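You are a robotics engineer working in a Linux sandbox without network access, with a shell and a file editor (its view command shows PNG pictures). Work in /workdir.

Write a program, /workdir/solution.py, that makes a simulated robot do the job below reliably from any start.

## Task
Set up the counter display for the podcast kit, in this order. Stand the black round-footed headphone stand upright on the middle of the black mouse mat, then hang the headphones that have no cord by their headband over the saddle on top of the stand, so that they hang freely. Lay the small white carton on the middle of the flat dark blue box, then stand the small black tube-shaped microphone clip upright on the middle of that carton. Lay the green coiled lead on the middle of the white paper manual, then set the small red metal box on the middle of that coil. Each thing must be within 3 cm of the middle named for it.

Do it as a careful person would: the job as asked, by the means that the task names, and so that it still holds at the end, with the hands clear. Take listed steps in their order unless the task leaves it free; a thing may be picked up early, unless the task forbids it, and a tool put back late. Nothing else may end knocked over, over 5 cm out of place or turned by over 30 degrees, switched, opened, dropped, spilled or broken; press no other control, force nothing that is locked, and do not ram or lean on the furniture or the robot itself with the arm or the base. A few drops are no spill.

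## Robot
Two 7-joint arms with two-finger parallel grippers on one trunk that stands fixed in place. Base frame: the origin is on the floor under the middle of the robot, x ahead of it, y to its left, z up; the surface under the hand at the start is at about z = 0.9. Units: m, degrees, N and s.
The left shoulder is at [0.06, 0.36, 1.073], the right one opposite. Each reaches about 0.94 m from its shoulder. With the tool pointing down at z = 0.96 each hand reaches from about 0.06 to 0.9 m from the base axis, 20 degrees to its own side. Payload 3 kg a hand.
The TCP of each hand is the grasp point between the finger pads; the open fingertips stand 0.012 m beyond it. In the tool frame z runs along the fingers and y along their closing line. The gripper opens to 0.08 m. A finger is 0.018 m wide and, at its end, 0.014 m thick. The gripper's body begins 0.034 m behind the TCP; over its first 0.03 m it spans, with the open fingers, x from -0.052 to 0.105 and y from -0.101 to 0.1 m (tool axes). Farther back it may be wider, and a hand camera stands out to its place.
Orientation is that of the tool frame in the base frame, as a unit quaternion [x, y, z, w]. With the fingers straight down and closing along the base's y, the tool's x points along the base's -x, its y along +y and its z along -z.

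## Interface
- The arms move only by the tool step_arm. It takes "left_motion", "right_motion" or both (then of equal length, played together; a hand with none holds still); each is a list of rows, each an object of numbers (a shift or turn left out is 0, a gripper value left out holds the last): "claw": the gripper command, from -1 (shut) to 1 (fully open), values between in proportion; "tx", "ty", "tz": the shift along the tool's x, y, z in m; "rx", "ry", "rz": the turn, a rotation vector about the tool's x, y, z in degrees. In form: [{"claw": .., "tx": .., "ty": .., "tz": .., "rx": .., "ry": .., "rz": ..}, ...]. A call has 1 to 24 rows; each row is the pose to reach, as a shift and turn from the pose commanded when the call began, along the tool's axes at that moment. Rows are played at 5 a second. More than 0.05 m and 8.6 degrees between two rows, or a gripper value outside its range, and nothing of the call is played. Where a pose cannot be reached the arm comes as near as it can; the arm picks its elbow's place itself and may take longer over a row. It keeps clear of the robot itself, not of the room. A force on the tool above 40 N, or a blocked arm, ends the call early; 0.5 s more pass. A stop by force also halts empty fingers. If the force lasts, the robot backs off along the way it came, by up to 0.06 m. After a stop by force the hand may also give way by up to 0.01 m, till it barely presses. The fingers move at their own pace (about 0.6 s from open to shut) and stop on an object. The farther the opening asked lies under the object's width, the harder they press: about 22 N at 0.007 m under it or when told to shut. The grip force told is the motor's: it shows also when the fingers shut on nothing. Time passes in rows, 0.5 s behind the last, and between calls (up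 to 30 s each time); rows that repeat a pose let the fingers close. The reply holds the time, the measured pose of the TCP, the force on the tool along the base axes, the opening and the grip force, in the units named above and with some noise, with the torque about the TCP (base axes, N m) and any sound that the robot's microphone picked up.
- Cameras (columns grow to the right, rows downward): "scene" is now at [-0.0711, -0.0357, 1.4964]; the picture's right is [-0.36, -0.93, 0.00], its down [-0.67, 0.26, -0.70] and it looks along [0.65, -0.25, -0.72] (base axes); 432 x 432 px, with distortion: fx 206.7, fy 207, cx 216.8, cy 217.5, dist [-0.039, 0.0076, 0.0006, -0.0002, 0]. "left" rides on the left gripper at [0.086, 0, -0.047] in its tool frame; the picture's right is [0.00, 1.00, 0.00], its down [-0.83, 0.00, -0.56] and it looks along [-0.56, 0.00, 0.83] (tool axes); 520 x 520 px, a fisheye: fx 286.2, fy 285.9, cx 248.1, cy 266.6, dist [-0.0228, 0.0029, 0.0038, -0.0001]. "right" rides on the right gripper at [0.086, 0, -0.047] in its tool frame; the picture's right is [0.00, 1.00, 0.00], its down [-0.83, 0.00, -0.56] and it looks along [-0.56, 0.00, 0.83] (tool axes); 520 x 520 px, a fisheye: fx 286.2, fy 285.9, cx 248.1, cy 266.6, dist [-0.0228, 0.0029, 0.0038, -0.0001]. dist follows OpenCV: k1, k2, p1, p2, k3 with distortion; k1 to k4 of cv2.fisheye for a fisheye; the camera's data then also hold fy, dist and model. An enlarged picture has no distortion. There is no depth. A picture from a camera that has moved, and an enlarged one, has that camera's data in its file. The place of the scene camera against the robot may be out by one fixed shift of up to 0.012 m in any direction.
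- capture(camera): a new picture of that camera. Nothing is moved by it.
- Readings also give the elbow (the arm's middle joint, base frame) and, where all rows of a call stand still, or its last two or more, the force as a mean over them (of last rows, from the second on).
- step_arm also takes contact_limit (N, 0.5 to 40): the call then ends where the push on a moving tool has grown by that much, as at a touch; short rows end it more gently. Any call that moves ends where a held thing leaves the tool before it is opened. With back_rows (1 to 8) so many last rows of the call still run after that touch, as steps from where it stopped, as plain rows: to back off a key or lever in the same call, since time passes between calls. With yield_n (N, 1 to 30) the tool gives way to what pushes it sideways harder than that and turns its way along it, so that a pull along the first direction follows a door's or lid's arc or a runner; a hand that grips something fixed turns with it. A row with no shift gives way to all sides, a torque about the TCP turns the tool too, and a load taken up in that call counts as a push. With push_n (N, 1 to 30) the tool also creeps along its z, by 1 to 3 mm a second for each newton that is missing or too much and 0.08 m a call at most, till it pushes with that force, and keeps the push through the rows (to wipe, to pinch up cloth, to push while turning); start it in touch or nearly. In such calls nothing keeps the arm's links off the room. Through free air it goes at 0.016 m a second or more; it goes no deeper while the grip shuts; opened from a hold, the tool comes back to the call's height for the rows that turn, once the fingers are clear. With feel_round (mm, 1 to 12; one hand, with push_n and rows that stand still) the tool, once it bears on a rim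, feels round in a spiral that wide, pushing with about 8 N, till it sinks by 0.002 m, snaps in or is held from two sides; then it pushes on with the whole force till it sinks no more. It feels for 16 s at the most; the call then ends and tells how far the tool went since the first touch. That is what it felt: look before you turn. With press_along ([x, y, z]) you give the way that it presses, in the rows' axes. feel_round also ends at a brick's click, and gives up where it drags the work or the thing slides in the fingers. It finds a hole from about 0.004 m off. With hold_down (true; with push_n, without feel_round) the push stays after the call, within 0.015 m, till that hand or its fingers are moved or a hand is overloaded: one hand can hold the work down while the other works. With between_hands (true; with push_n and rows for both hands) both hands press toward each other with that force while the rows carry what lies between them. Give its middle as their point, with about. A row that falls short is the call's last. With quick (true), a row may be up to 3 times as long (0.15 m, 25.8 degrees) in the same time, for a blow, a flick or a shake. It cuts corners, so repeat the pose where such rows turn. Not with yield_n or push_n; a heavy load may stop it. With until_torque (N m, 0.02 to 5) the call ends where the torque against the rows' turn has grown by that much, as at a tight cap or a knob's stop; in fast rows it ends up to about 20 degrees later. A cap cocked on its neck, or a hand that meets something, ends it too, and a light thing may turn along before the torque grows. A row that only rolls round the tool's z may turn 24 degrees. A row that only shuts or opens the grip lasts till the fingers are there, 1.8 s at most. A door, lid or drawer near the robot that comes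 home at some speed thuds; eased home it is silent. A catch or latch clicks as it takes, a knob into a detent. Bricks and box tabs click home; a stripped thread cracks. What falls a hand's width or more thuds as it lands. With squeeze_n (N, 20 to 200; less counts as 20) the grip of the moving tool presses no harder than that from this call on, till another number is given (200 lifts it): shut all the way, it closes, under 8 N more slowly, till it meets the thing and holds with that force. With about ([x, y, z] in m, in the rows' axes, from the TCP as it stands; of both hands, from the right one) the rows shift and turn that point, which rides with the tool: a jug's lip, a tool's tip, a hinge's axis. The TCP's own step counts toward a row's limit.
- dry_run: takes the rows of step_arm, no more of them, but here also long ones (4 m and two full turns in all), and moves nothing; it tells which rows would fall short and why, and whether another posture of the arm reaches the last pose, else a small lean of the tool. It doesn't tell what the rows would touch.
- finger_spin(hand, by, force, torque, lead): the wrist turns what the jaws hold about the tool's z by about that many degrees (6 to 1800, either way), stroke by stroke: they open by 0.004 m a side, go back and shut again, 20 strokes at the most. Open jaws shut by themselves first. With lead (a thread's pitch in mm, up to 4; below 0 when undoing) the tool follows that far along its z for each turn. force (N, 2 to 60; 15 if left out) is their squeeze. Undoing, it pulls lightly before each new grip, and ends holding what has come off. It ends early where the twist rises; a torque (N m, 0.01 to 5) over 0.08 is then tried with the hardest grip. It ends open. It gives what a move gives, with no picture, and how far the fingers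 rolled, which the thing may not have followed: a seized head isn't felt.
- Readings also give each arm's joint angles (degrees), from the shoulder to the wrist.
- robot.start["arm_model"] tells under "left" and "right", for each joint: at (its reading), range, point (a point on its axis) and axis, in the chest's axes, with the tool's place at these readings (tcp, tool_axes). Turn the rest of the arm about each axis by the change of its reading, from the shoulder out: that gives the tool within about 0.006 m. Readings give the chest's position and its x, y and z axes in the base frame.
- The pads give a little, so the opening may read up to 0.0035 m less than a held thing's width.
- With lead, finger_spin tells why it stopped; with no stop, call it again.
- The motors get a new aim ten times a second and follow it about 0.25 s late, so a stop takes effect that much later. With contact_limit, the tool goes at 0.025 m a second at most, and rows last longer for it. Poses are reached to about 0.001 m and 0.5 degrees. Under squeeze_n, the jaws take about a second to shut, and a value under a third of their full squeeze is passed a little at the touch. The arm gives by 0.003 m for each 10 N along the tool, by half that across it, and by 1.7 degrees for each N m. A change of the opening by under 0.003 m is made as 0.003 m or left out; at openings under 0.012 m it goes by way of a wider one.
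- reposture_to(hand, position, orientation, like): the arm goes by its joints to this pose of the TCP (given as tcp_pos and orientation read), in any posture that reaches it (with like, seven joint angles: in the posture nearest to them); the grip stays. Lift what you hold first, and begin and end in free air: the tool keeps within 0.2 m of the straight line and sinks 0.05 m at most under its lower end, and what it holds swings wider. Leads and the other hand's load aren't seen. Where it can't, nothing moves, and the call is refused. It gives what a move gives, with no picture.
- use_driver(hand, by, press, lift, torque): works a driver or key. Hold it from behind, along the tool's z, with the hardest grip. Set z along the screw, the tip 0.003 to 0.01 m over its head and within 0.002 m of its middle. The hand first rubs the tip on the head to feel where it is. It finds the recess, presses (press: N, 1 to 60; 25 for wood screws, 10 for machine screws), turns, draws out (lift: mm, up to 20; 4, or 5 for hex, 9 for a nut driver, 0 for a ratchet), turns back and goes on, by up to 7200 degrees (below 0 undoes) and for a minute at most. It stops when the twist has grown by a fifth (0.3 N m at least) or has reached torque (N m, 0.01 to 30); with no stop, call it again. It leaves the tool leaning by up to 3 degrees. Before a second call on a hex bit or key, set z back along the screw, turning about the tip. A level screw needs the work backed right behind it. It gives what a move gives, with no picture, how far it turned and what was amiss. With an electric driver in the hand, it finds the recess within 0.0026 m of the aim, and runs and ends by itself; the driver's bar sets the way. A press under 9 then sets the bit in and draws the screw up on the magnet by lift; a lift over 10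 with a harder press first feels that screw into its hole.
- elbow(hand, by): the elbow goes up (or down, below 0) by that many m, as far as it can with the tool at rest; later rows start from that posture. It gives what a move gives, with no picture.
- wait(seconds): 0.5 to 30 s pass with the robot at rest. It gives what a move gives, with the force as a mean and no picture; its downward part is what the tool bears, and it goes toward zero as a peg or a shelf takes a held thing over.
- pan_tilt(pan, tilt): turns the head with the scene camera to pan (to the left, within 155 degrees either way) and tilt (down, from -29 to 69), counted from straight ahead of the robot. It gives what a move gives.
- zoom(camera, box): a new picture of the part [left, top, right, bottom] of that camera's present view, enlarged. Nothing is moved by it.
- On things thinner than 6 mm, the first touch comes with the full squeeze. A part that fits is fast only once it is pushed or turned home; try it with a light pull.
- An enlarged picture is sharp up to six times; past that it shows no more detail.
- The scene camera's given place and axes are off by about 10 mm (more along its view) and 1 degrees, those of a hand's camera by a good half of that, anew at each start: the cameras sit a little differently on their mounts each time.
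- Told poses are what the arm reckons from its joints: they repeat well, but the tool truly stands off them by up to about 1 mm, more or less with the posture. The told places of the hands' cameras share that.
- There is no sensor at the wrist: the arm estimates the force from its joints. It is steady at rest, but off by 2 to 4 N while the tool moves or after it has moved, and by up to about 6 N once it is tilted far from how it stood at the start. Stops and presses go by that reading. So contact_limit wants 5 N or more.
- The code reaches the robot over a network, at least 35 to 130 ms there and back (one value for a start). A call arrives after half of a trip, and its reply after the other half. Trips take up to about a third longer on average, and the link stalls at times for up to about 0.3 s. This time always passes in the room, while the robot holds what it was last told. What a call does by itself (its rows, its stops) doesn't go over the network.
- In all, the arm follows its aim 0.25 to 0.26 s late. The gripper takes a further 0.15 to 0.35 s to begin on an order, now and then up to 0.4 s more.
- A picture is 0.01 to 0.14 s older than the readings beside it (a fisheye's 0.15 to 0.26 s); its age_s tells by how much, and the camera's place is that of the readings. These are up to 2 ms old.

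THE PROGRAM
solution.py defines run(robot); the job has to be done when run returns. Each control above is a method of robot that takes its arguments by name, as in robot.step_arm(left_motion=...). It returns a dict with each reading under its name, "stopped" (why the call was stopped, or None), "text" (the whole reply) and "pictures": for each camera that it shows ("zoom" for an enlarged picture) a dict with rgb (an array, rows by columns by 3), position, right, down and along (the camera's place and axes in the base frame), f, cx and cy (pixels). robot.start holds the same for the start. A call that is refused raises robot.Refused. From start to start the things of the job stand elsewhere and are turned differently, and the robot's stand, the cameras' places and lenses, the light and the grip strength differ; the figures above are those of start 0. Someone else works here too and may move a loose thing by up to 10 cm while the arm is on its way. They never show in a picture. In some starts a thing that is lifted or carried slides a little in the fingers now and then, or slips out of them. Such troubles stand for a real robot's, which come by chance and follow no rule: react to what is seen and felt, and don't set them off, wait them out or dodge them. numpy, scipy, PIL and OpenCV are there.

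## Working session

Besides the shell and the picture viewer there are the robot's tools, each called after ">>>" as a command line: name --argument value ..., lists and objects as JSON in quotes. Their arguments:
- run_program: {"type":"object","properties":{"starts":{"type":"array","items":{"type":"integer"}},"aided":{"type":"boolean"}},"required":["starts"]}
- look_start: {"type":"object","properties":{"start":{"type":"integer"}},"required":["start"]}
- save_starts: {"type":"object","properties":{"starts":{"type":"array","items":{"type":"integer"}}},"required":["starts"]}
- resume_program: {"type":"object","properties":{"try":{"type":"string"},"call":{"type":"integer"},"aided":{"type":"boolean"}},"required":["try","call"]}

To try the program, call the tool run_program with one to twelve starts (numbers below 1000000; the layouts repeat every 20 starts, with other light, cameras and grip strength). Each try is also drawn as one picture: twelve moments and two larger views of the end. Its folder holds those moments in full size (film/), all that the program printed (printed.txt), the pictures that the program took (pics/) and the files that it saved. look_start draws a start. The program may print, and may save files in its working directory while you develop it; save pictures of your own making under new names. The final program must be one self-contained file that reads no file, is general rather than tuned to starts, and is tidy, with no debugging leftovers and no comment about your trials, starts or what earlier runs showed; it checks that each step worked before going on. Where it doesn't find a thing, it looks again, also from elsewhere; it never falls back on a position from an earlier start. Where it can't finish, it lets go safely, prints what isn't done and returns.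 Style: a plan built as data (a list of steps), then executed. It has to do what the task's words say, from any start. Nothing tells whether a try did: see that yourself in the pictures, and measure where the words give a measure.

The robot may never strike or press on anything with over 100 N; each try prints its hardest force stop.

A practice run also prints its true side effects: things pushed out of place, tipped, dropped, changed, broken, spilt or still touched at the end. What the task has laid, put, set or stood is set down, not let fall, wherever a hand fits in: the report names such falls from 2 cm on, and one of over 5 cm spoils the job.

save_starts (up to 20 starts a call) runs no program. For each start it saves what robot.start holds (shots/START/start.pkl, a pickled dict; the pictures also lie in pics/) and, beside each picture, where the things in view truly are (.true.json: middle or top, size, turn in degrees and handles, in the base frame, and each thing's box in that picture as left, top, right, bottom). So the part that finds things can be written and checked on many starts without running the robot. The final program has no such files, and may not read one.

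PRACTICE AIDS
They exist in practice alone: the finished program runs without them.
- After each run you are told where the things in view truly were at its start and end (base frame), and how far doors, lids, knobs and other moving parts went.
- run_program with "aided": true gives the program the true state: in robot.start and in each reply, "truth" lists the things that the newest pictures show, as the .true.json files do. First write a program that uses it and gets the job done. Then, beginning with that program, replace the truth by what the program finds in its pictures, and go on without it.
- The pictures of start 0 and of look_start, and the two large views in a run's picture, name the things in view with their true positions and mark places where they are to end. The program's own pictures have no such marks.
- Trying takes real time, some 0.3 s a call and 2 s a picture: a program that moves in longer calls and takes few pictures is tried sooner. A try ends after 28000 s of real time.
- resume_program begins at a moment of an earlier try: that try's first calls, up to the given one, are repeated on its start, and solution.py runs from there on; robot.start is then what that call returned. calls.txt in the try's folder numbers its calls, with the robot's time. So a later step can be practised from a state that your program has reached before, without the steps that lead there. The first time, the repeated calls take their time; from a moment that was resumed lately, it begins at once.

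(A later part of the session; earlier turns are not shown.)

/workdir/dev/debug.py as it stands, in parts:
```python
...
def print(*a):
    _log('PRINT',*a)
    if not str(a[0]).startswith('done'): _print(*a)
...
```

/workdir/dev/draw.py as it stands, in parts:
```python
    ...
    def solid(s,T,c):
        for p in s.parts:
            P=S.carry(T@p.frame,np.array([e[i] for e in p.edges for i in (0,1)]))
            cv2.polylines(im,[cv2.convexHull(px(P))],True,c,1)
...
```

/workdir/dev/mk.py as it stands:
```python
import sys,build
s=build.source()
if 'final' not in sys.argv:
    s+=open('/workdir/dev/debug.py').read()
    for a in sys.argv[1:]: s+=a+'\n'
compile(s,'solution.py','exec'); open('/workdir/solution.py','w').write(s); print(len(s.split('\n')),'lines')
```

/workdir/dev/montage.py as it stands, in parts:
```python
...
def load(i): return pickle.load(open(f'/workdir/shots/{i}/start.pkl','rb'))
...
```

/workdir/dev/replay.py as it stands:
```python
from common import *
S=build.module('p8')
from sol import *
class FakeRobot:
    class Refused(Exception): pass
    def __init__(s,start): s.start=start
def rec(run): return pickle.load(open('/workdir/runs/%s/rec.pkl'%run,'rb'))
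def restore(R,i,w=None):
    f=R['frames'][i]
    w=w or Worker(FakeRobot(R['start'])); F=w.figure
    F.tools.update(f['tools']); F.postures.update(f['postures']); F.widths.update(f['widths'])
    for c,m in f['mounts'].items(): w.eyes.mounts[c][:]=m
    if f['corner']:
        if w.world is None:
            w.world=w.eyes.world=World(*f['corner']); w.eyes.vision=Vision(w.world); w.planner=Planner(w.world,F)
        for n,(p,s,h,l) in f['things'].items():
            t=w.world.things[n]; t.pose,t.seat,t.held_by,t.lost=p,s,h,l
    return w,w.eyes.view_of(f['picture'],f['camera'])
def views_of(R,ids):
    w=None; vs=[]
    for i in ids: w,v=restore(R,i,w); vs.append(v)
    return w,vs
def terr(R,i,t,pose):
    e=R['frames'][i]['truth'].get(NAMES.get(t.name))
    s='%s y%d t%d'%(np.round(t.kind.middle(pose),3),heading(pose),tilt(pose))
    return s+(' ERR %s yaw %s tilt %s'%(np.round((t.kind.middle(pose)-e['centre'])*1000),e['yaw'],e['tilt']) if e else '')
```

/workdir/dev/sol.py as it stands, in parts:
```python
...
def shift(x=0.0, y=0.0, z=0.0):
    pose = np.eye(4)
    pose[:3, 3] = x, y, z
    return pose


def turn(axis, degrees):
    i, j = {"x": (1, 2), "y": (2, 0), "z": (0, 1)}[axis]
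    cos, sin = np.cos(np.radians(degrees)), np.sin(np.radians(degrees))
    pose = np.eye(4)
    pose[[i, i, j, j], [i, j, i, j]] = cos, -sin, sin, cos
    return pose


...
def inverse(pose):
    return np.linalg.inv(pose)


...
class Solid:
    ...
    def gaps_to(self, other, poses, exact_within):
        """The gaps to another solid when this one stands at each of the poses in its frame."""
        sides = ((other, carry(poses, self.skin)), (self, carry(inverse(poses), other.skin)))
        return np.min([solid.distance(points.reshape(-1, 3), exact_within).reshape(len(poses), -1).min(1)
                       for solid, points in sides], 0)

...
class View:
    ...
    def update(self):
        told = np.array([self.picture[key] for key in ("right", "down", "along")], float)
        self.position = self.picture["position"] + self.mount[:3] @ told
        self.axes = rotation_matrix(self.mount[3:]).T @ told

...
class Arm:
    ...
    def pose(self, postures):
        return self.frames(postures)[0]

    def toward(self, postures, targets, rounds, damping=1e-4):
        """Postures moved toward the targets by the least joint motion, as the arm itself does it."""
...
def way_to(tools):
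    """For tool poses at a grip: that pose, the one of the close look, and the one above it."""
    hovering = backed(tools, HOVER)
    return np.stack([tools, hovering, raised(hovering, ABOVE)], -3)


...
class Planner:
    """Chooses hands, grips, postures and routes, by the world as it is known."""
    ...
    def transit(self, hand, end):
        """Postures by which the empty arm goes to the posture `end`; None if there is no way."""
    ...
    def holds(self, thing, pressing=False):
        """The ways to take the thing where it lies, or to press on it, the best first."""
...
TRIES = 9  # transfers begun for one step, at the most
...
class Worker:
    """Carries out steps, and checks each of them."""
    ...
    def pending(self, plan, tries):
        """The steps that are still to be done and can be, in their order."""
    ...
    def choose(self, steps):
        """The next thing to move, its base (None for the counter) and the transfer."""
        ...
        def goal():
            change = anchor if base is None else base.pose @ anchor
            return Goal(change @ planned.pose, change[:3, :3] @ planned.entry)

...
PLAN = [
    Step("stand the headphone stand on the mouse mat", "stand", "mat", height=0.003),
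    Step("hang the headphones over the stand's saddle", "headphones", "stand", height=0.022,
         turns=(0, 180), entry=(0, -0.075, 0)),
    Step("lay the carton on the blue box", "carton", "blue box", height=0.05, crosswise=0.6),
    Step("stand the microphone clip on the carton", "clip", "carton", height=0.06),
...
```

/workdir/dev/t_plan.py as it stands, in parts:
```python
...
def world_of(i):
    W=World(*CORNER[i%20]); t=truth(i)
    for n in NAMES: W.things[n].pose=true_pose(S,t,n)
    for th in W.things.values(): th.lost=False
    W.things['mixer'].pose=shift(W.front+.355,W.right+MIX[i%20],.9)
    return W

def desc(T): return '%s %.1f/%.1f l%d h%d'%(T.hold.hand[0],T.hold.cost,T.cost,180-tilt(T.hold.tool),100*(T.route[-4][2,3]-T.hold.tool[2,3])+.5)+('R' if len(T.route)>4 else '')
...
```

```bash
cd /workdir/dev; cat > t_synth.py <<'E'
# offline: synthetic layouts; is there a chain of transfers for the whole job?
from t_plan import *
from replay import FakeRobot
def synth(seed):
    rng=np.random.default_rng(seed); i=seed%20; W=world_of(i); placed=[W.things['mixer']]
    for n in ['mat','manual','blue box','headphones','stand','coil','carton','red box','clip']:
        t=W.things[n]; p0=t.pose
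        for k in range(3000):
            xy=p0[:2,3]+rng.normal(0,.05+k*1e-4,2)
            t.pose=shift(*xy,.9)@turn('z',0 if n=='carton' else rng.uniform(0,360))
            lo=.04 if n=='clip' else .07
            if W.front+lo<xy[0]<W.front+.53 and xy[0]<.83 and xy[1]>W.right+.28 and all(t.kind.solid.gaps_to(o.kind.solid,inverse(o.pose)@t.pose[None],.05)[0]>.022 for o in placed): break
        placed.append(t)
    for t in W.things.values(): t.seat=t.pose
    w=Worker(FakeRobot(load(i))); w.world=W; w.planner=Planner(W,w.figure); w.figure.postures.update(w.planner.parks)
    return w
if __name__=='__main__':
  for seed in range(int(sys.argv[1]),int(sys.argv[2])):
    w=synth(seed); W=w.world; P=w.planner; tries=dict.fromkeys(PLAN,0); line=''; t0=time.time(); worst=0
    while steps:=w.pending(PLAN,tries):
        tries[steps[0]]+=1
        try: t,b,T=w.choose(steps)
        except Trouble: line+=' | %s NONE!! holds %d'%(steps[0].thing,len(P.holds(W.things[steps[0].thing]))); tries[steps[0]]=TRIES; continue
        post=T.hold.posture
        for tool in way_to(T.hold.tool)[1:]: post=w.figure.arms[T.hold.hand].toward(post,tool,4)
        if P.transit(T.hold.hand,post) is None: line+=' NOWAY!!'
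        if not b or T.cost>5: line+=' | %s%s %s'%(t.name[:4],'' if b else '>ctr',desc(T) if T.route else 'SLIDE')
        t.pose=T.goal.pose
    print(seed,line,'%.0fs'%(time.time()-t0),flush=True)
E
export OMP_NUM_THREADS=1 OPENBLAS_NUM_THREADS=1; (timeout 570 python t_synth.py 0 50 > /tmp/s1.txt 2>&1 & timeout 570 python t_synth.py 50 100 > /tmp/s2.txt 2>&1; wait); cat /tmp/s1.txt /tmp/s2.txt | grep '|\|rror'; cat /tmp/s1.txt /tmp/s2.txt | wc -l
```

```text
11  | clip>ctr r 0.2/3.6 l14 h10 16s
12  | clip l 1.7/7.7 l45 h13 32s
20  | cart r 0.0/5.6 l0 h3 | clip r 0.1/6.9 l0 h13 | red  r 5.1/6.5 l17 h7 24s
23  | cart>ctr l 0.3/2.5 l0 h7 10s
29  | cart r 0.0/5.5 l0 h3 | clip r 0.1/5.1 l0 h3 | red  r 4.4/5.6 l17 h7 24s
33  | clip r 0.6/5.1 l30 h13 29s
34  | cart>ctr l 0.0/2.7 l0 h10 7s
41  | cart l 0.2/7.4 l14 h3 | clip r 0.7/7.2 l30 h3 | red >ctr SLIDE 47s
50  | cart>ctr l 0.0/1.7 l0 h3 17s
52  | cart>ctr l 0.2/2.6 l14 h3 | clip>ctr l 0.0/1.0 l0 h3 22s
54  | cart>ctr l 0.1/2.2 l14 h10 | cart r 0.0/7.1 l0 h10 | clip r 0.0/6.5 l0 h3 46s
58  | cart>ctr l 0.4/1.3 l14 h3 8s
63  | cart>ctr l 0.2/1.5 l14 h3 | clip>ctr l 0.0/2.1 l0 h5 43s
68  | cart>ctr l 1.4/5.5 l14 h3 | clip>ctr l 0.1/2.3 l14 h3 55s
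71  | cart>ctr l 0.0/2.3 l0 h7 16s
74  | cart>ctr l 0.0/2.1 l0 h3 16s
82  | cart r 2.9/5.3 l7 h10 26s
87  | stan r 0.0/6.7 l0 h3 | head r 0.0/6.9 l0 h2R | red >ctr r 7.4/9.2 l17 h5 39s
88  | clip>ctr l 0.1/1.0 l0 h3 11s
90  | cart>ctr l 0.0/1.9 l0 h3 9s
91  | cart>ctr l 0.2/2.2 l14 h7 18s
88
```

```bash
cd /workdir/dev; python mk.py final; awk 'length>110{print FNR": "length}' /workdir/solution.py; grep -n -i "truth\|pickle\|open(\|debug\|start [0-9]\|trial" /workdir/solution.py; md5sum /workdir/solution.py; cp /workdir/solution.py final_v1.py
```

```text
2163 lines
016f7813cb4d15f63cc96c84e4d073e9  /workdir/solution.py
```

>>> run_program --starts '[1000,1001,1002,1003,1004,1005,1006,1007,1008,1009]'

```text
start 1000: the program ran to its end; ended at 221 s after 131 calls; force stops 0; side effects: none; picture: runs/030_start1000/film.png
truly, at the start (base frame, m): headphone stand middle [0.524, 0.048, 1.011], turned 173.0 degrees; mouse mat middle [0.362, -0.203, 0.901], turned -48.0 degrees; spare headphones middle [0.371, -0.469, 1.004], turned 99.0 degrees; headphone stand saddle top [0.524, 0.048, 1.121], turned 173.0 degrees; microphone carton middle [0.631, -0.161, 0.93], turned 0.0 degrees; adapter box middle [0.745, -0.424, 0.925], turned 168.0 degrees; microphone clip middle [0.349, 0.101, 0.935], turned 75.0 degrees; coiled lead middle [0.74, -0.658, 0.915], turned 140.0 degrees; manual middle [0.447, -0.734, 0.907], turned 78.0 degrees; direct box middle [0.594, -0.572, 0.912], turned 80.0 degrees
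truly, at the end (base frame, m): headphone stand middle [0.363, -0.204, 1.014], turned 12.0 degrees; mouse mat middle [0.362, -0.203, 0.901], turned -48.0 degrees; spare headphones middle [0.364, -0.206, 1.032], turned -167.0 degrees; headphone stand saddle top [0.363, -0.204, 1.124], turned 12.0 degrees; microphone carton middle [0.745, -0.425, 0.98], turned -12.0 degrees; adapter box middle [0.745, -0.424, 0.925], turned 168.0 degrees; microphone clip middle [0.745, -0.426, 1.045], turned 68.0 degrees; coiled lead middle [0.446, -0.735, 0.926], turned 138.0 degrees; manual middle [0.448, -0.734, 0.907], turned 78.0 degrees; direct box middle [0.447, -0.737, 0.954], turned 115.0 degrees; boom forearm middle [0.149, 0.595, 1.275], turned to -0.0 degrees (shut -40.0, open 60.0)
truly, parts that move: rear case latch turns from 0 (shut) to 80 (open) degrees: -0 at the start, -0 to -0 on the way, -0 at the end; boom forearm turns from -40 (shut) to 60 (open) degrees: -0 at the start, -0 to -0 on the way, -0 at the end; channel four level knob turns from 0 (shut) to 270 (open) degrees: 110 at the start, 110 to 110 on the way, 110 at the end; channel four bass knob turns from 0 (shut) to 270 (open) degrees: 70 at the start, 70 to 70 on the way, 70 at the end; channel four treble knob turns from 0 (shut) to 270 (open) degrees: 135 at the start, 135 to 135 on the way, 135 at the end; channel three level knob turns from 0 (shut) to 270 (open) degrees: 160 at the start, 160 to 160 on the way, 160 at the end; channel three bass knob turns from 0 (shut) to 270 (open) degrees: 110 at the start, 110 to 110 on the way, 110 at the end; channel three treble knob turns from 0 (shut) to 270 (open) degrees: 70 at the start, 70 to 70 on the way, 70 at the end
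stand the headphone stand on the mouse mat: stand not where it was
done: stand the headphone stand on the mouse mat
done: hang the headphones over the stand's saddle
done: lay the carton on the blue box
done: stand the microphone clip on the carton
done: lay the coiled lead on the manual
done: set the red box on the coil

start 1001: the program ran to its end; ended at 234 s after 136 calls; force stops 0; side effects: none; picture: runs/030_start1001/film.png
truly, at the start (base frame, m): headphone stand middle [0.549, 0.234, 1.011], turned 21.0 degrees; mouse mat middle [0.37, 0.029, 0.901], turned -178.0 degrees; spare headphones middle [0.532, -0.262, 1.004], turned -11.0 degrees; headphone stand saddle top [0.549, 0.234, 1.121], turned 21.0 degrees; microphone carton middle [0.765, 0.362, 0.93], turned 0.0 degrees; adapter box middle [0.697, -0.029, 0.925], turned 83.0 degrees; microphone clip middle [0.372, 0.51, 0.935], turned -75.0 degrees; coiled lead middle [0.782, -0.433, 0.915], turned -57.0 degrees; manual middle [0.484, -0.585, 0.907], turned -71.0 degrees; direct box middle [0.798, -0.221, 0.912], turned 156.0 degrees
truly, at the end (base frame, m): headphone stand middle [0.369, 0.032, 1.014], turned 32.0 degrees; mouse mat middle [0.37, 0.029, 0.901], turned -178.0 degrees; spare headphones middle [0.369, 0.032, 1.032], turned 31.0 degrees; headphone stand saddle top [0.369, 0.032, 1.124], turned 32.0 degrees; microphone carton middle [0.696, -0.029, 0.98], turned 83.0 degrees; adapter box middle [0.697, -0.029, 0.925], turned 82.0 degrees; microphone clip middle [0.695, -0.027, 1.045], turned -22.0 degrees; coiled lead middle [0.485, -0.588, 0.926], turned -73.0 degrees; manual middle [0.486, -0.585, 0.907], turned -72.0 degrees; direct box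 middle [0.486, -0.588, 0.954], turned 130.0 degrees; rear case latch middle [0.171, -0.726, 1.174], turned to -0.0 degrees (shut 0.0, open 80.0)
truly, parts that move: rear case latch turns from 0 (shut) to 80 (open) degrees: -0 at the start, -0 to -0 on the way, -0 at the end; channel four level knob turns from 0 (shut) to 270 (open) degrees: 110 at the start, 110 to 110 on the way, 110 at the end; channel four bass knob turns from 0 (shut) to 270 (open) degrees: 70 at the start, 70 to 70 on the way, 70 at the end; channel four treble knob turns from 0 (shut) to 270 (open) degrees: 135 at the start, 135 to 135 on the way, 135 at the end; channel four input slides from 0 (shut) to 0 (open) mm: -0 at the start, -0 to -0 on the way, -0 at the end; channel three level knob turns from 0 (shut) to 270 (open) degrees: 160 at the start, 160 to 160 on the way, 160 at the end; channel three bass knob turns from 0 (shut) to 270 (open) degrees: 110 at the start, 110 to 110 on the way, 110 at the end; channel three input slides from 0 (shut) to 0 (open) mm: -0 at the start, -0 to -0 on the way, -0 at the end
stand the microphone clip on the carton: clip not where it was
done: stand the headphone stand on the mouse mat
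done: hang the headphones over the stand's saddle
done: lay the carton on the blue box
done: stand the microphone clip on the carton
done: lay the coiled lead on the manual
done: set the red box on the coil

start 1002: the program ran to its end; ended at 249 s after 133 calls; force stops 0; side effects: none; picture: runs/030_start1002/film.png
truly, at the start (base frame, m): headphone stand middle [0.29, 0.165, 1.011], turned 40.0 degrees; mouse mat middle [0.397, -0.042, 0.901], turned -163.0 degrees; spare headphones middle [0.38, -0.398, 1.004], turned -122.0 degrees; headphone stand saddle top [0.29, 0.165, 1.121], turned 40.0 degrees; microphone carton middle [0.599, 0.101, 0.93], turned 0.0 degrees; adapter box middle [0.641, -0.262, 0.925], turned -128.0 degrees; microphone clip middle [0.435, 0.23, 0.935], turned -74.0 degrees; coiled lead middle [0.68, -0.707, 0.915], turned -136.0 degrees; manual middle [0.361, -0.728, 0.907], turned 159.0 degrees; direct box middle [0.741, -0.428, 0.912], turned -168.0 degrees
truly, at the end (base frame, m): headphone stand middle [0.398, -0.042, 1.014], turned 17.0 degrees; mouse mat middle [0.397, -0.042, 0.901], turned -163.0 degrees; spare headphones middle [0.397, -0.042, 1.032], turned -163.0 degrees; headphone stand saddle top [0.398, -0.042, 1.124], turned 17.0 degrees; microphone carton middle [0.641, -0.263, 0.98], turned 53.0 degrees; adapter box middle [0.641, -0.262, 0.925], turned -128.0 degrees; microphone clip middle [0.64, -0.264, 1.045], turned -64.0 degrees; coiled lead middle [0.359, -0.732, 0.926], turned -141.0 degrees; manual middle [0.361, -0.728, 0.907], turned 159.0 degrees; direct box middle [0.36, -0.733, 0.953], turned -164.0 degrees
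truly, parts that move: rear case latch turns from 0 (shut) to 80 (open) degrees: -0 at the start, -0 to -0 on the way, -0 at the end; channel four level knob turns from 0 (shut) to 270 (open) degrees: 110 at the start, 110 to 110 on the way, 110 at the end; channel three level knob turns from 0 (shut) to 270 (open) degrees: 160 at the start, 160 to 160 on the way, 160 at the end; channel four bass knob turns from 0 (shut) to 270 (open) degrees: 70 at the start, 70 to 70 on the way, 70 at the end; channel two level knob turns from 0 (shut) to 270 (open) degrees: 135 at the start, 135 to 135 on the way, 135 at the end; channel three bass knob turns from 0 (shut) to 270 (open) degrees: 110 at the start, 110 to 110 on the way, 110 at the end; channel four treble knob turns from 0 (shut) to 270 (open) degrees: 135 at the start, 135 to 135 on the way, 135 at the end; channel four input slides from 0 (shut) to 0 (open) mm: -0 at the start, -0 to -0 on the way, -0 at the end
set the red box on the coil: red box not where it was
done: stand the headphone stand on the mouse mat
done: hang the headphones over the stand's saddle
done: lay the carton on the blue box
done: stand the microphone clip on the carton
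done: lay the coiled lead on the manual
done: set the red box on the coil

start 1003: the program ran to its end; ended at 265 s after 153 calls; force stops 0; side effects: none; picture: runs/030_start1003/film.png
truly, at the start (base frame, m): headphone stand middle [0.569, 0.198, 1.011], turned -178.0 degrees; mouse mat middle [0.416, 0.004, 0.901], turned 44.0 degrees; spare headphones middle [0.416, -0.251, 1.004], turned 7.0 degrees; headphone stand saddle top [0.569, 0.198, 1.121], turned -178.0 degrees; microphone carton middle [0.817, 0.113, 0.93], turned 0.0 degrees; adapter box middle [0.75, -0.125, 0.925], turned 109.0 degrees; microphone clip middle [0.467, 0.35, 0.935], turned 45.0 degrees; coiled lead middle [0.72, -0.514, 0.915], turned 36.0 degrees; manual middle [0.391, -0.501, 0.907], turned 91.0 degrees; direct box middle [0.664, -0.286, 0.912], turned -18.0 degrees
truly, at the end (base frame, m): headphone stand middle [0.417, 0.005, 1.014], turned 14.0 degrees; mouse mat middle [0.416, 0.004, 0.901], turned 44.0 degrees; spare headphones middle [0.417, 0.003, 1.032], turned 14.0 degrees; headphone stand saddle top [0.417, 0.004, 1.124], turned 14.0 degrees; microphone carton middle [0.752, -0.133, 0.98], turned 49.0 degrees; adapter box middle [0.75, -0.125, 0.925], turned 109.0 degrees; microphone clip middle [0.752, -0.133, 1.045], turned 40.0 degrees; coiled lead middle [0.401, -0.503, 0.926], turned 31.0 degrees; manual middle [0.391, -0.501, 0.907], turned 91.0 degrees; direct box middle [0.4, -0.5, 0.954], turned 6.0 degrees; rear case latch middle [0.22, -0.726, 1.174], turned to -0.0 degrees (shut 0.0, open 80.0); boom forearm middle [0.199, 0.695, 1.275], turned to -0.0 degrees (shut -40.0, open 60.0)
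truly, parts that move: case lid turns from 0 (shut) to 88 (open) degrees: 0 at the start, 0 to 0 on the way, 0 at the end; rear case latch turns from 0 (shut) to 80 (open) degrees: -0 at the start, -0 to -0 on the way, -0 at the end; front case latch turns from 0 (shut) to 80 (open) degrees: -0 at the start, -0 to -0 on the way, -0 at the end; boom forearm turns from -40 (shut) to 60 (open) degrees: -0 at the start, -0 to -0 on the way, -0 at the end; channel four level knob turns from 0 (shut) to 270 (open) degrees: 110 at the start, 110 to 110 on the way, 110 at the end; channel four bass knob turns from 0 (shut) to 270 (open) degrees: 70 at the start, 70 to 70 on the way, 70 at the end; channel four treble knob turns from 0 (shut) to 270 (open) degrees: 135 at the start, 135 to 135 on the way, 135 at the end; channel three level knob turns from 0 (shut) to 270 (open) degrees: 160 at the start, 160 to 160 on the way, 160 at the end
stand the headphone stand on the mouse mat: stand slipped in the fingers
set the red box on the coil: red box slipped in the fingers
done: stand the headphone stand on the mouse mat
done: hang the headphones over the stand's saddle
done: lay the carton on the blue box
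done: stand the microphone clip on the carton
done: lay the coiled lead on the manual
done: set the red box on the coil

start 1004: the program ran to its end; ended at 277 s after 147 calls; force stops 0; side effects: none; picture: runs/030_start1004/film.png
truly, at the start (base frame, m): headphone stand middle [0.277, 0.201, 1.011], turned 102.0 degrees; mouse mat middle [0.271, -0.013, 0.901], turned -70.0 degrees; spare headphones middle [0.42, -0.318, 1.004], turned -162.0 degrees; headphone stand saddle top [0.277, 0.201, 1.121], turned 102.0 degrees; microphone carton middle [0.58, 0.188, 0.93], turned 0.0 degrees; adapter box middle [0.578, -0.121, 0.925], turned -77.0 degrees; microphone clip middle [0.466, 0.308, 0.935], turned 39.0 degrees; coiled lead middle [0.566, -0.618, 0.915], turned 5.0 degrees; manual middle [0.271, -0.546, 0.909], turned -123.0 degrees; direct box middle [0.582, -0.386, 0.912], turned 107.0 degrees
truly, at the end (base frame, m): headphone stand middle [0.271, -0.012, 1.014], turned 50.0 degrees; mouse mat middle [0.271, -0.013, 0.901], turned -70.0 degrees; spare headphones middle [0.269, -0.01, 1.032], turned -129.0 degrees; headphone stand saddle top [0.271, -0.012, 1.124], turned 50.0 degrees; microphone carton middle [0.58, -0.121, 0.98], turned -77.0 degrees; adapter box middle [0.578, -0.121, 0.925], turned -77.0 degrees; microphone clip middle [0.581, -0.122, 1.045], turned 29.0 degrees; coiled lead middle [0.271, -0.549, 0.928], turned -3.0 degrees; manual middle [0.271, -0.546, 0.909], turned -123.0 degrees; direct box middle [0.271, -0.546, 0.955], turned 153.0 degrees
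truly, parts that move: rear case latch turns from 0 (shut) to 80 (open) degrees: -0 at the start, -0 to -0 on the way, -0 at the end; channel four level knob turns from 0 (shut) to 270 (open) degrees: 110 at the start, 110 to 110 on the way, 110 at the end; channel four bass knob turns from 0 (shut) to 270 (open) degrees: 70 at the start, 70 to 70 on the way, 70 at the end; channel three level knob turns from 0 (shut) to 270 (open) degrees: 160 at the start, 160 to 160 on the way, 160 at the end; channel four treble knob turns from 0 (shut) to 270 (open) degrees: 135 at the start, 135 to 135 on the way, 135 at the end; channel three bass knob turns from 0 (shut) to 270 (open) degrees: 110 at the start, 110 to 110 on the way, 110 at the end; channel two level knob turns from 0 (shut) to 270 (open) degrees: 135 at the start, 135 to 135 on the way, 135 at the end; channel four input slides from 0 (shut) to 0 (open) mm: -0 at the start, -0 to -0 on the way, -0 at the end
hang the headphones over the stand's saddle: no clear way for the headphones
done: stand the headphone stand on the mouse mat
done: hang the headphones over the stand's saddle
done: lay the carton on the blue box
done: stand the microphone clip on the carton
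done: lay the coiled lead on the manual
done: set the red box on the coil

start 1005: the program ran to its end; ended at 215 s after 121 calls; force stops 0; side effects: none; picture: runs/030_start1005/film.png
truly, at the start (base frame, m): headphone stand middle [0.334, 0.101, 1.011], turned 106.0 degrees; mouse mat middle [0.372, -0.178, 0.901], turned 85.0 degrees; spare headphones middle [0.302, -0.413, 1.004], turned 118.0 degrees; headphone stand saddle top [0.334, 0.101, 1.121], turned 106.0 degrees; microphone carton middle [0.534, -0.133, 0.93], turned 0.0 degrees; adapter box middle [0.662, -0.348, 0.925], turned 10.0 degrees; microphone clip middle [0.36, 0.308, 0.935], turned -167.0 degrees; coiled lead middle [0.687, -0.653, 0.915], turned -81.0 degrees; manual middle [0.392, -0.692, 0.907], turned -69.0 degrees; direct box middle [0.566, -0.603, 0.912], turned -98.0 degrees
truly, at the end (base frame, m): headphone stand middle [0.373, -0.176, 1.014], turned -5.0 degrees; mouse mat middle [0.372, -0.178, 0.901], turned 85.0 degrees; spare headphones middle [0.372, -0.177, 1.032], turned 176.0 degrees; headphone stand saddle top [0.373, -0.177, 1.124], turned -5.0 degrees; microphone carton middle [0.664, -0.347, 0.98], turned 10.0 degrees; adapter box middle [0.662, -0.348, 0.925], turned 10.0 degrees; microphone clip middle [0.666, -0.348, 1.045], turned -150.0 degrees; coiled lead middle [0.395, -0.692, 0.927], turned -69.0 degrees; manual middle [0.392, -0.692, 0.907], turned -69.0 degrees; direct box middle [0.395, -0.693, 0.949], turned -95.0 degrees
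truly, parts that move: rear case latch turns from 0 (shut) to 80 (open) degrees: -0 at the start, -0 to -0 on the way, -0 at the end; channel four level knob turns from 0 (shut) to 270 (open) degrees: 110 at the start, 110 to 110 on the way, 110 at the end; channel four bass knob turns from 0 (shut) to 270 (open) degrees: 70 at the start, 70 to 70 on the way, 70 at the end; channel three level knob turns from 0 (shut) to 270 (open) degrees: 160 at the start, 160 to 160 on the way, 160 at the end; channel three bass knob turns from 0 (shut) to 270 (open) degrees: 110 at the start, 110 to 110 on the way, 110 at the end; channel four treble knob turns from 0 (shut) to 270 (open) degrees: 135 at the start, 135 to 135 on the way, 135 at the end; channel two level knob turns from 0 (shut) to 270 (open) degrees: 135 at the start, 135 to 135 on the way, 135 at the end; case lid turns from 0 (shut) to 88 (open) degrees: 0 at the start, 0 to 0 on the way, 0 at the end
done: stand the headphone stand on the mouse mat
done: hang the headphones over the stand's saddle
done: lay the carton on the blue box
done: stand the microphone clip on the carton
done: lay the coiled lead on the manual
done: set the red box on the coil

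start 1006: the program ran to its end; ended at 233 s after 135 calls; force stops 0; side effects: none; picture: runs/030_start1006/film.png
truly, at the start (base frame, m): headphone stand middle [0.446, 0.141, 1.011], turned -52.0 degrees; mouse mat middle [0.375, -0.178, 0.901], turned 93.0 degrees; spare headphones middle [0.459, -0.417, 1.004], turned -159.0 degrees; headphone stand saddle top [0.446, 0.141, 1.121], turned -52.0 degrees; microphone carton middle [0.633, 0.077, 0.93], turned 0.0 degrees; adapter box middle [0.742, -0.157, 0.925], turned 175.0 degrees; microphone clip middle [0.339, 0.298, 0.935], turned 28.0 degrees; coiled lead middle [0.644, -0.51, 0.915], turned -3.0 degrees; manual middle [0.441, -0.661, 0.907], turned -157.0 degrees; direct box middle [0.695, -0.365, 0.912], turned 15.0 degrees
truly, at the end (base frame, m): headphone stand middle [0.375, -0.177, 1.014], turned 3.0 degrees; mouse mat middle [0.375, -0.178, 0.901], turned 93.0 degrees; spare headphones middle [0.374, -0.178, 1.032], turned -177.0 degrees; headphone stand saddle top [0.375, -0.178, 1.124], turned 3.0 degrees; microphone carton middle [0.742, -0.157, 0.98], turned -6.0 degrees; adapter box middle [0.742, -0.157, 0.925], turned 175.0 degrees; microphone clip middle [0.742, -0.158, 1.045], turned 24.0 degrees; coiled lead middle [0.441, -0.664, 0.926], turned -7.0 degrees; manual middle [0.441, -0.661, 0.907], turned -157.0 degrees; direct box middle [0.442, -0.669, 0.953], turned 18.0 degrees; rear case latch middle [0.171, -0.726, 1.174], turned to -0.0 degrees (shut 0.0, open 80.0)
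truly, parts that move: rear case latch turns from 0 (shut) to 80 (open) degrees: -0 at the start, -0 to -0 on the way, -0 at the end; channel four level knob turns from 0 (shut) to 270 (open) degrees: 110 at the start, 110 to 110 on the way, 110 at the end; channel four bass knob turns from 0 (shut) to 270 (open) degrees: 70 at the start, 70 to 70 on the way, 70 at the end; channel three level knob turns from 0 (shut) to 270 (open) degrees: 160 at the start, 160 to 160 on the way, 160 at the end; channel four treble knob turns from 0 (shut) to 270 (open) degrees: 135 at the start, 135 to 135 on the way, 135 at the end; channel three bass knob turns from 0 (shut) to 270 (open) degrees: 110 at the start, 110 to 110 on the way, 110 at the end; channel two level knob turns from 0 (shut) to 270 (open) degrees: 135 at the start, 135 to 135 on the way, 135 at the end; channel four input slides from 0 (shut) to 0 (open) mm: -0 at the start, -0 to -0 on the way, -0 at the end
set the red box on the coil: red box not where it was
done: stand the headphone stand on the mouse mat
done: hang the headphones over the stand's saddle
done: lay the carton on the blue box
done: stand the microphone clip on the carton
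done: lay the coiled lead on the manual
done: set the red box on the coil

start 1007: the program ran to its end; ended at 209 s after 123 calls; force stops 0; side effects: none; picture: runs/030_start1007/film.png
truly, at the start (base frame, m): headphone stand middle [0.491, 0.019, 1.011], turned 89.0 degrees; mouse mat middle [0.344, -0.171, 0.901], turned 150.0 degrees; spare headphones middle [0.354, -0.363, 1.004], turned -169.0 degrees; headphone stand saddle top [0.491, 0.019, 1.121], turned 89.0 degrees; microphone carton middle [0.678, -0.052, 0.93], turned 0.0 degrees; adapter box middle [0.747, -0.331, 0.925], turned 18.0 degrees; microphone clip middle [0.266, 0.086, 0.935], turned 34.0 degrees; coiled lead middle [0.667, -0.696, 0.915], turned -66.0 degrees; manual middle [0.452, -0.709, 0.906], turned -88.0 degrees; direct box middle [0.579, -0.374, 0.912], turned 78.0 degrees
truly, at the end (base frame, m): headphone stand middle [0.346, -0.169, 1.014], turned 30.0 degrees; mouse mat middle [0.344, -0.171, 0.901], turned 150.0 degrees; spare headphones middle [0.347, -0.172, 1.032], turned -150.0 degrees; headphone stand saddle top [0.346, -0.17, 1.124], turned 30.0 degrees; microphone carton middle [0.752, -0.332, 0.98], turned 19.0 degrees; adapter box middle [0.747, -0.331, 0.925], turned 18.0 degrees; microphone clip middle [0.751, -0.332, 1.045], turned 47.0 degrees; coiled lead middle [0.452, -0.706, 0.923], turned -58.0 degrees; manual middle [0.453, -0.708, 0.904], turned -88.0 degrees; direct box middle [0.454, -0.705, 0.946], turned 96.0 degrees
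truly, parts that move: rear case latch turns from 0 (shut) to 80 (open) degrees: -0 at the start, -0 to -0 on the way, -0 at the end; channel four level knob turns from 0 (shut) to 270 (open) degrees: 110 at the start, 110 to 110 on the way, 110 at the end; channel four bass knob turns from 0 (shut) to 270 (open) degrees: 70 at the start, 70 to 70 on the way, 70 at the end; channel four treble knob turns from 0 (shut) to 270 (open) degrees: 135 at the start, 135 to 135 on the way, 135 at the end; channel three level knob turns from 0 (shut) to 270 (open) degrees: 160 at the start, 160 to 160 on the way, 160 at the end; channel three bass knob turns from 0 (shut) to 270 (open) degrees: 110 at the start, 110 to 110 on the way, 110 at the end; channel four input slides from 0 (shut) to 0 (open) mm: -0 at the start, -0 to -0 on the way, -0 at the end; channel three input slides from 0 (shut) to 0 (open) mm: -0 at the start, -0 to -0 on the way, -0 at the end
done: stand the headphone stand on the mouse mat
done: hang the headphones over the stand's saddle
done: lay the carton on the blue box
done: stand the microphone clip on the carton
done: lay the coiled lead on the manual
done: set the red box on the coil

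start 1008: the program ran to its end; ended at 227 s after 138 calls; force stops 0; side effects: none; picture: runs/030_start1008/film.png
truly, at the start (base frame, m): headphone stand middle [0.435, 0.053, 1.011], turned 19.0 degrees; mouse mat middle [0.5, -0.132, 0.901], turned -90.0 degrees; spare headphones middle [0.422, -0.314, 1.004], turned -1.0 degrees; headphone stand saddle top [0.435, 0.053, 1.121], turned 19.0 degrees; microphone carton middle [0.685, 0.005, 0.93], turned 0.0 degrees; adapter box middle [0.779, -0.226, 0.925], turned -176.0 degrees; microphone clip middle [0.394, 0.478, 0.935], turned -20.0 degrees; coiled lead middle [0.67, -0.594, 0.915], turned -11.0 degrees; manual middle [0.435, -0.667, 0.907], turned -133.0 degrees; direct box middle [0.621, -0.37, 0.912], turned 89.0 degrees
truly, at the end (base frame, m): headphone stand middle [0.498, -0.13, 1.014], turned 0.0 degrees; mouse mat middle [0.5, -0.132, 0.901], turned -90.0 degrees; spare headphones middle [0.498, -0.13, 1.032], turned 0.0 degrees; headphone stand saddle top [0.498, -0.13, 1.124], turned 0.0 degrees; microphone carton middle [0.779, -0.227, 0.98], turned 5.0 degrees; adapter box middle [0.779, -0.226, 0.925], turned -176.0 degrees; microphone clip middle [0.779, -0.226, 1.045], turned -31.0 degrees; coiled lead middle [0.433, -0.665, 0.926], turned -13.0 degrees; manual middle [0.435, -0.667, 0.907], turned -132.0 degrees; direct box middle [0.433, -0.661, 0.953], turned 143.0 degrees; rear case latch middle [0.221, -0.726, 1.174], turned to -0.0 degrees (shut 0.0, open 80.0); boom forearm middle [0.199, 0.695, 1.275], turned to -0.0 degrees (shut -40.0, open 60.0)
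truly, parts that move: rear case latch turns from 0 (shut) to 80 (open) degrees: -0 at the start, -0 to -0 on the way, -0 at the end; case lid turns from 0 (shut) to 88 (open) degrees: 0 at the start, 0 to 0 on the way, 0 at the end; front case latch turns from 0 (shut) to 80 (open) degrees: -0 at the start, -0 to -0 on the way, -0 at the end; boom forearm turns from -40 (shut) to 60 (open) degrees: -0 at the start, -0 to -0 on the way, -0 at the end; channel four level knob turns from 0 (shut) to 270 (open) degrees: 110 at the start, 110 to 110 on the way, 110 at the end; channel four bass knob turns from 0 (shut) to 270 (open) degrees: 70 at the start, 70 to 70 on the way, 70 at the end; channel three level knob turns from 0 (shut) to 270 (open) degrees: 160 at the start, 160 to 160 on the way, 160 at the end; channel four treble knob turns from 0 (shut) to 270 (open) degrees: 135 at the start, 135 to 135 on the way, 135 at the end
done: stand the headphone stand on the mouse mat
done: hang the headphones over the stand's saddle
done: lay the carton on the blue box
done: stand the microphone clip on the carton
done: lay the coiled lead on the manual
done: set the red box on the coil

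start 1009: the program ran to its end; ended at 213 s after 124 calls; force stops 0; side effects: none; picture: runs/030_start1009/film.png
truly, at the start (base frame, m): headphone stand middle [0.348, 0.14, 1.011], turned 107.0 degrees; mouse mat middle [0.302, -0.083, 0.901], turned 69.0 degrees; spare headphones middle [0.412, -0.308, 1.004], turned -86.0 degrees; headphone stand saddle top [0.348, 0.14, 1.121], turned 107.0 degrees; microphone carton middle [0.537, 0.214, 0.93], turned 0.0 degrees; adapter box middle [0.611, -0.234, 0.925], turned -70.0 degrees; microphone clip middle [0.397, 0.25, 0.935], turned 176.0 degrees; coiled lead middle [0.735, -0.64, 0.915], turned -178.0 degrees; manual middle [0.374, -0.551, 0.909], turned 118.0 degrees; direct box middle [0.684, -0.401, 0.912], turned -39.0 degrees
truly, at the end (base frame, m): headphone stand middle [0.299, -0.083, 1.014], turned 39.0 degrees; mouse mat middle [0.302, -0.083, 0.901], turned 69.0 degrees; spare headphones middle [0.299, -0.084, 1.032], turned -141.0 degrees; headphone stand saddle top [0.299, -0.083, 1.124], turned 39.0 degrees; microphone carton middle [0.61, -0.234, 0.98], turned -70.0 degrees; adapter box middle [0.611, -0.234, 0.925], turned -70.0 degrees; microphone clip middle [0.61, -0.234, 1.045], turned 170.0 degrees; coiled lead middle [0.376, -0.555, 0.928], turned 179.0 degrees; manual middle [0.375, -0.552, 0.908], turned 119.0 degrees; direct box middle [0.377, -0.555, 0.955], turned -27.0 degrees
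truly, parts that move: rear case latch turns from 0 (shut) to 80 (open) degrees: -0 at the start, -0 to -0 on the way, -0 at the end; channel four level knob turns from 0 (shut) to 270 (open) degrees: 110 at the start, 110 to 110 on the way, 110 at the end; channel four bass knob turns from 0 (shut) to 270 (open) degrees: 70 at the start, 70 to 70 on the way, 70 at the end; channel three level knob turns from 0 (shut) to 270 (open) degrees: 160 at the start, 160 to 160 on the way, 160 at the end; channel four treble knob turns from 0 (shut) to 270 (open) degrees: 135 at the start, 135 to 135 on the way, 135 at the end; channel three bass knob turns from 0 (shut) to 270 (open) degrees: 110 at the start, 110 to 110 on the way, 110 at the end; channel two level knob turns from 0 (shut) to 270 (open) degrees: 135 at the start, 135 to 135 on the way, 135 at the end; channel four input slides from 0 (shut) to 0 (open) mm: -0 at the start, -0 to -0 on the way, -0 at the end
done: stand the headphone stand on the mouse mat
done: hang the headphones over the stand's saddle
done: lay the carton on the blue box
done: stand the microphone clip on the carton
done: lay the coiled lead on the manual
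done: set the red box on the coil
```

```bash
cd /workdir/dev; python - <<'E'
import pickle,glob,numpy as np
for r in sorted(glob.glob('/workdir/runs/02[2469]_*')):
    try: R=pickle.load(open(r+'/rec.pkl','rb'))
    except Exception as e: continue
    t={}
    for f in R['frames'][-4:]: t.update(f['truth'])
    b,c=t.get('direct box'),t.get('coiled lead')
    if b and c: print(r[-11:],'tilt',b['tilt'],c['tilt'],'dz %.0f'%(1000*(b['centre'][2]-c['centre'][2])),'rel yaw %d'%((b['yaw']-c['yaw'])%180),end=' || ')
E
ls /workdir/runs/030_start1005 /workdir/runs/030_start1005/film /workdir/runs/030_start1005/pics | head -40; ls /workdir/runs/030_start1004/pics | wc -l; sed -n 28,62p /workdir/runs/030_start1004/calls.txt | tr '\n' ';'
```

```text
022_start40 tilt 13 3 dz 27 rel yaw 157 || 022_start41 tilt 1 2 dz 28 rel yaw 24 || 022_start42 tilt 2 2 dz 27 rel yaw 155 || 022_start43 tilt 2 1 dz 28 rel yaw 155 || 022_start44 tilt 8 1 dz 23 rel yaw 154 || 022_start45 tilt 12 2 dz 26 rel yaw 22 || 022_start46 tilt 16 2 dz 27 rel yaw 24 || 022_start47 tilt 1 0 dz 27 rel yaw 155 || 022_start48 tilt 2 2 dz 27 rel yaw 156 || 022_start49 tilt 13 2 dz 27 rel yaw 157 || 024_start32 tilt 12 2 dz 27 rel yaw 24 || 024_start50 tilt 15 2 dz 27 rel yaw 23 || 024_start51 tilt 10 2 dz 27 rel yaw 24 || 024_start52 tilt 15 2 dz 27 rel yaw 154 || 024_start53 tilt 5 2 dz 23 rel yaw 156 || 024_start54 tilt 13 2 dz 27 rel yaw 156 || 024_start55 tilt 14 0 dz 27 rel yaw 156 || 024_start56 tilt 15 0 dz 27 rel yaw 155 || 024_start57 tilt 1 3 dz 27 rel yaw 25 || 024_start58 tilt 13 2 dz 27 rel yaw 155 || 024_start59 tilt 13 2 dz 28 rel yaw 155 || 026_start60 tilt 14 3 dz 27 rel yaw 158 || 026_start61 tilt 1 2 dz 27 rel yaw 24 || 026_start62 tilt 15 2 dz 27 rel yaw 157 || 026_start63 tilt 16 2 dz 27 rel yaw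 156 || 026_start64 tilt 13 1 dz 27 rel yaw 25 || 026_start65 tilt 14 2 dz 27 rel yaw 155 || 026_start66 tilt 16 2 dz 27 rel yaw 23 || 026_start67 tilt 7 0 dz 23 rel yaw 153 || 026_start68 tilt 13 2 dz 27 rel yaw 156 || 026_start69 tilt 13 2 dz 26 rel yaw 156 || 029_start70 tilt 4 2 dz 27 rel yaw 21 || 029_start71 tilt 12 2 dz 27 rel yaw 23 || 029_start72 tilt 14 2 dz 27 rel yaw 156 || 029_start73 tilt 13 2 dz 27 rel yaw 156 || 029_start74 tilt 12 2 dz 27 rel yaw 155 || 029_start75 tilt 15 0 dz 27 rel yaw 157 || 029_start76 tilt 15 0 dz 27 rel yaw 155 || 029_start77 tilt 8 3 dz 27 rel yaw 24 || 029_start78 tilt 14 2 dz 27 rel yaw 158 || 029_start79 tilt 2 2 dz 28 rel yaw 154 || /workdir/runs/030_start1005:
calls.txt
film
film.png
pics
printed.txt
solution.py

/workdir/runs/030_start1005/film:
00_0s.png
01_40s.png
02_57s.png
03_70s.png
04_87s.png
05_103s.png
06_116s.png
07_132s.png
08_160s.png
09_179s.png
10_198s.png
11_215s.png

/workdir/runs/030_start1005/pics:
000_left.json
000_left.png
000_right.json
000_right.png
000_scene.json
000_scene.png
002_right.json
002_right.png
004_right.json
004_right.png
007_left.json
007_left.png
009_left.json
009_left.png
010_scene.json
010_scene.png
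013_left.json
126
28 67.6 s reposture_to;29 67.7 s capture;30 69.2 s step_arm;31 69.2 s capture;32 70.3 s step_arm;33 72.7 s step_arm;34 72.7 s capture;35 74.9 s step_arm;36 80.3 s step_arm;37 80.4 s capture;38 80.6 s capture;39 80.7 s capture;40 80.8 s capture;41 89.7 s step_arm;42 92.8 s step_arm;43 94.0 s step_arm;44 96.2 s step_arm;45 99.7 s reposture_to;46 99.8 s capture;47 99.9 s capture;48 100.0 s capture;49 116.1 s reposture_to;50 116.2 s capture;51 117.6 s step_arm;52 117.7 s capture;53 118.7 s step_arm;54 121.1 s step_arm;55 121.2 s capture;56 123.3 s step_arm;57 129.0 s step_arm;58 130.7 s step_arm;59 130.8 s capture;60 133.5 s step_arm;61 133.6 s capture;62 134.6 s step_arm;
```

View /workdir/runs/030_start1005/film.png

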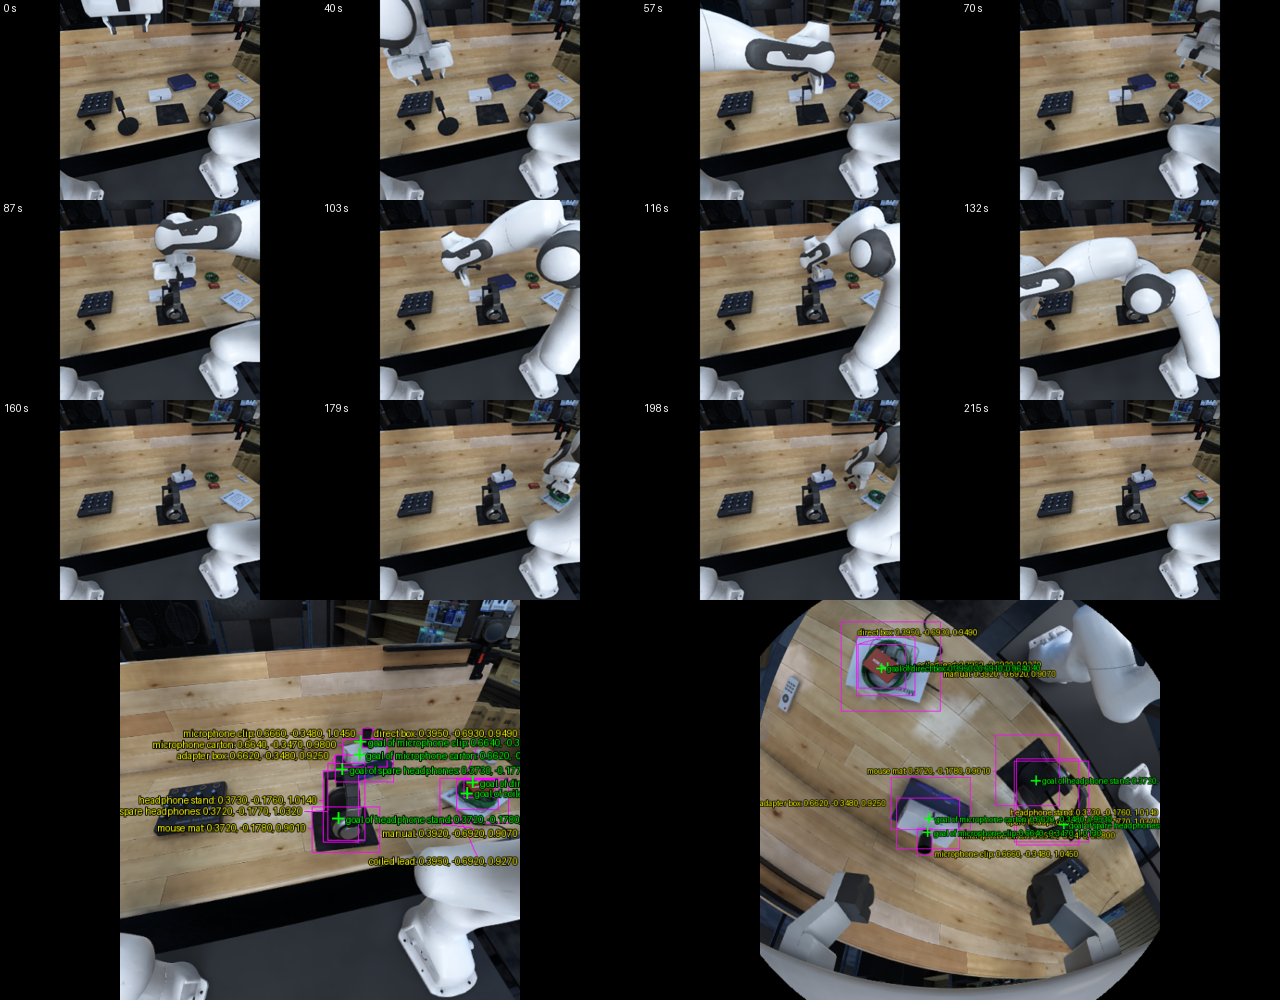

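```bash
cd /workdir; md5sum solution.py dev/final_v1.py; wc -l solution.py; ls runs | tail -15; cat dev/parts/p8_plan.py
```

```text
016f7813cb4d15f63cc96c84e4d073e9  solution.py
016f7813cb4d15f63cc96c84e4d073e9  dev/final_v1.py
2162 solution.py
029_start75
029_start76
029_start77
029_start78
029_start79
030_start1000
030_start1001
030_start1002
030_start1003
030_start1004
030_start1005
030_start1006
030_start1007
030_start1008
030_start1009
# ------------------------------------------------------------------------------------------------
# The job
# ------------------------------------------------------------------------------------------------

PLAN = [
    Step("stand the headphone stand on the mouse mat", "stand", "mat", height=0.003),
    Step("hang the headphones over the stand's saddle", "headphones", "stand", height=0.022,
         turns=(0, 180), entry=(0, -0.075, 0)),
    Step("lay the carton on the blue box", "carton", "blue box", height=0.05, crosswise=0.6),
    Step("stand the microphone clip on the carton", "clip", "carton", height=0.06),
    Step("lay the coiled lead on the manual", "coil", "manual", height=0.008),
    Step("set the red box on the coil", "red box", "coil", height=0.028, turns=(25, 155, 205, 335)),
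]


def run(robot):
    worker = Worker(robot)
    try:
        worker.survey()
        worker.execute(PLAN)
        worker.clear_hands()
    except Trouble as trouble:
        print("stopped:", trouble)
    for step in PLAN:
        done = worker.world is not None and worker.offset(step) < ALLOWED
        print("done:" if done else "NOT DONE:", step.words)
```

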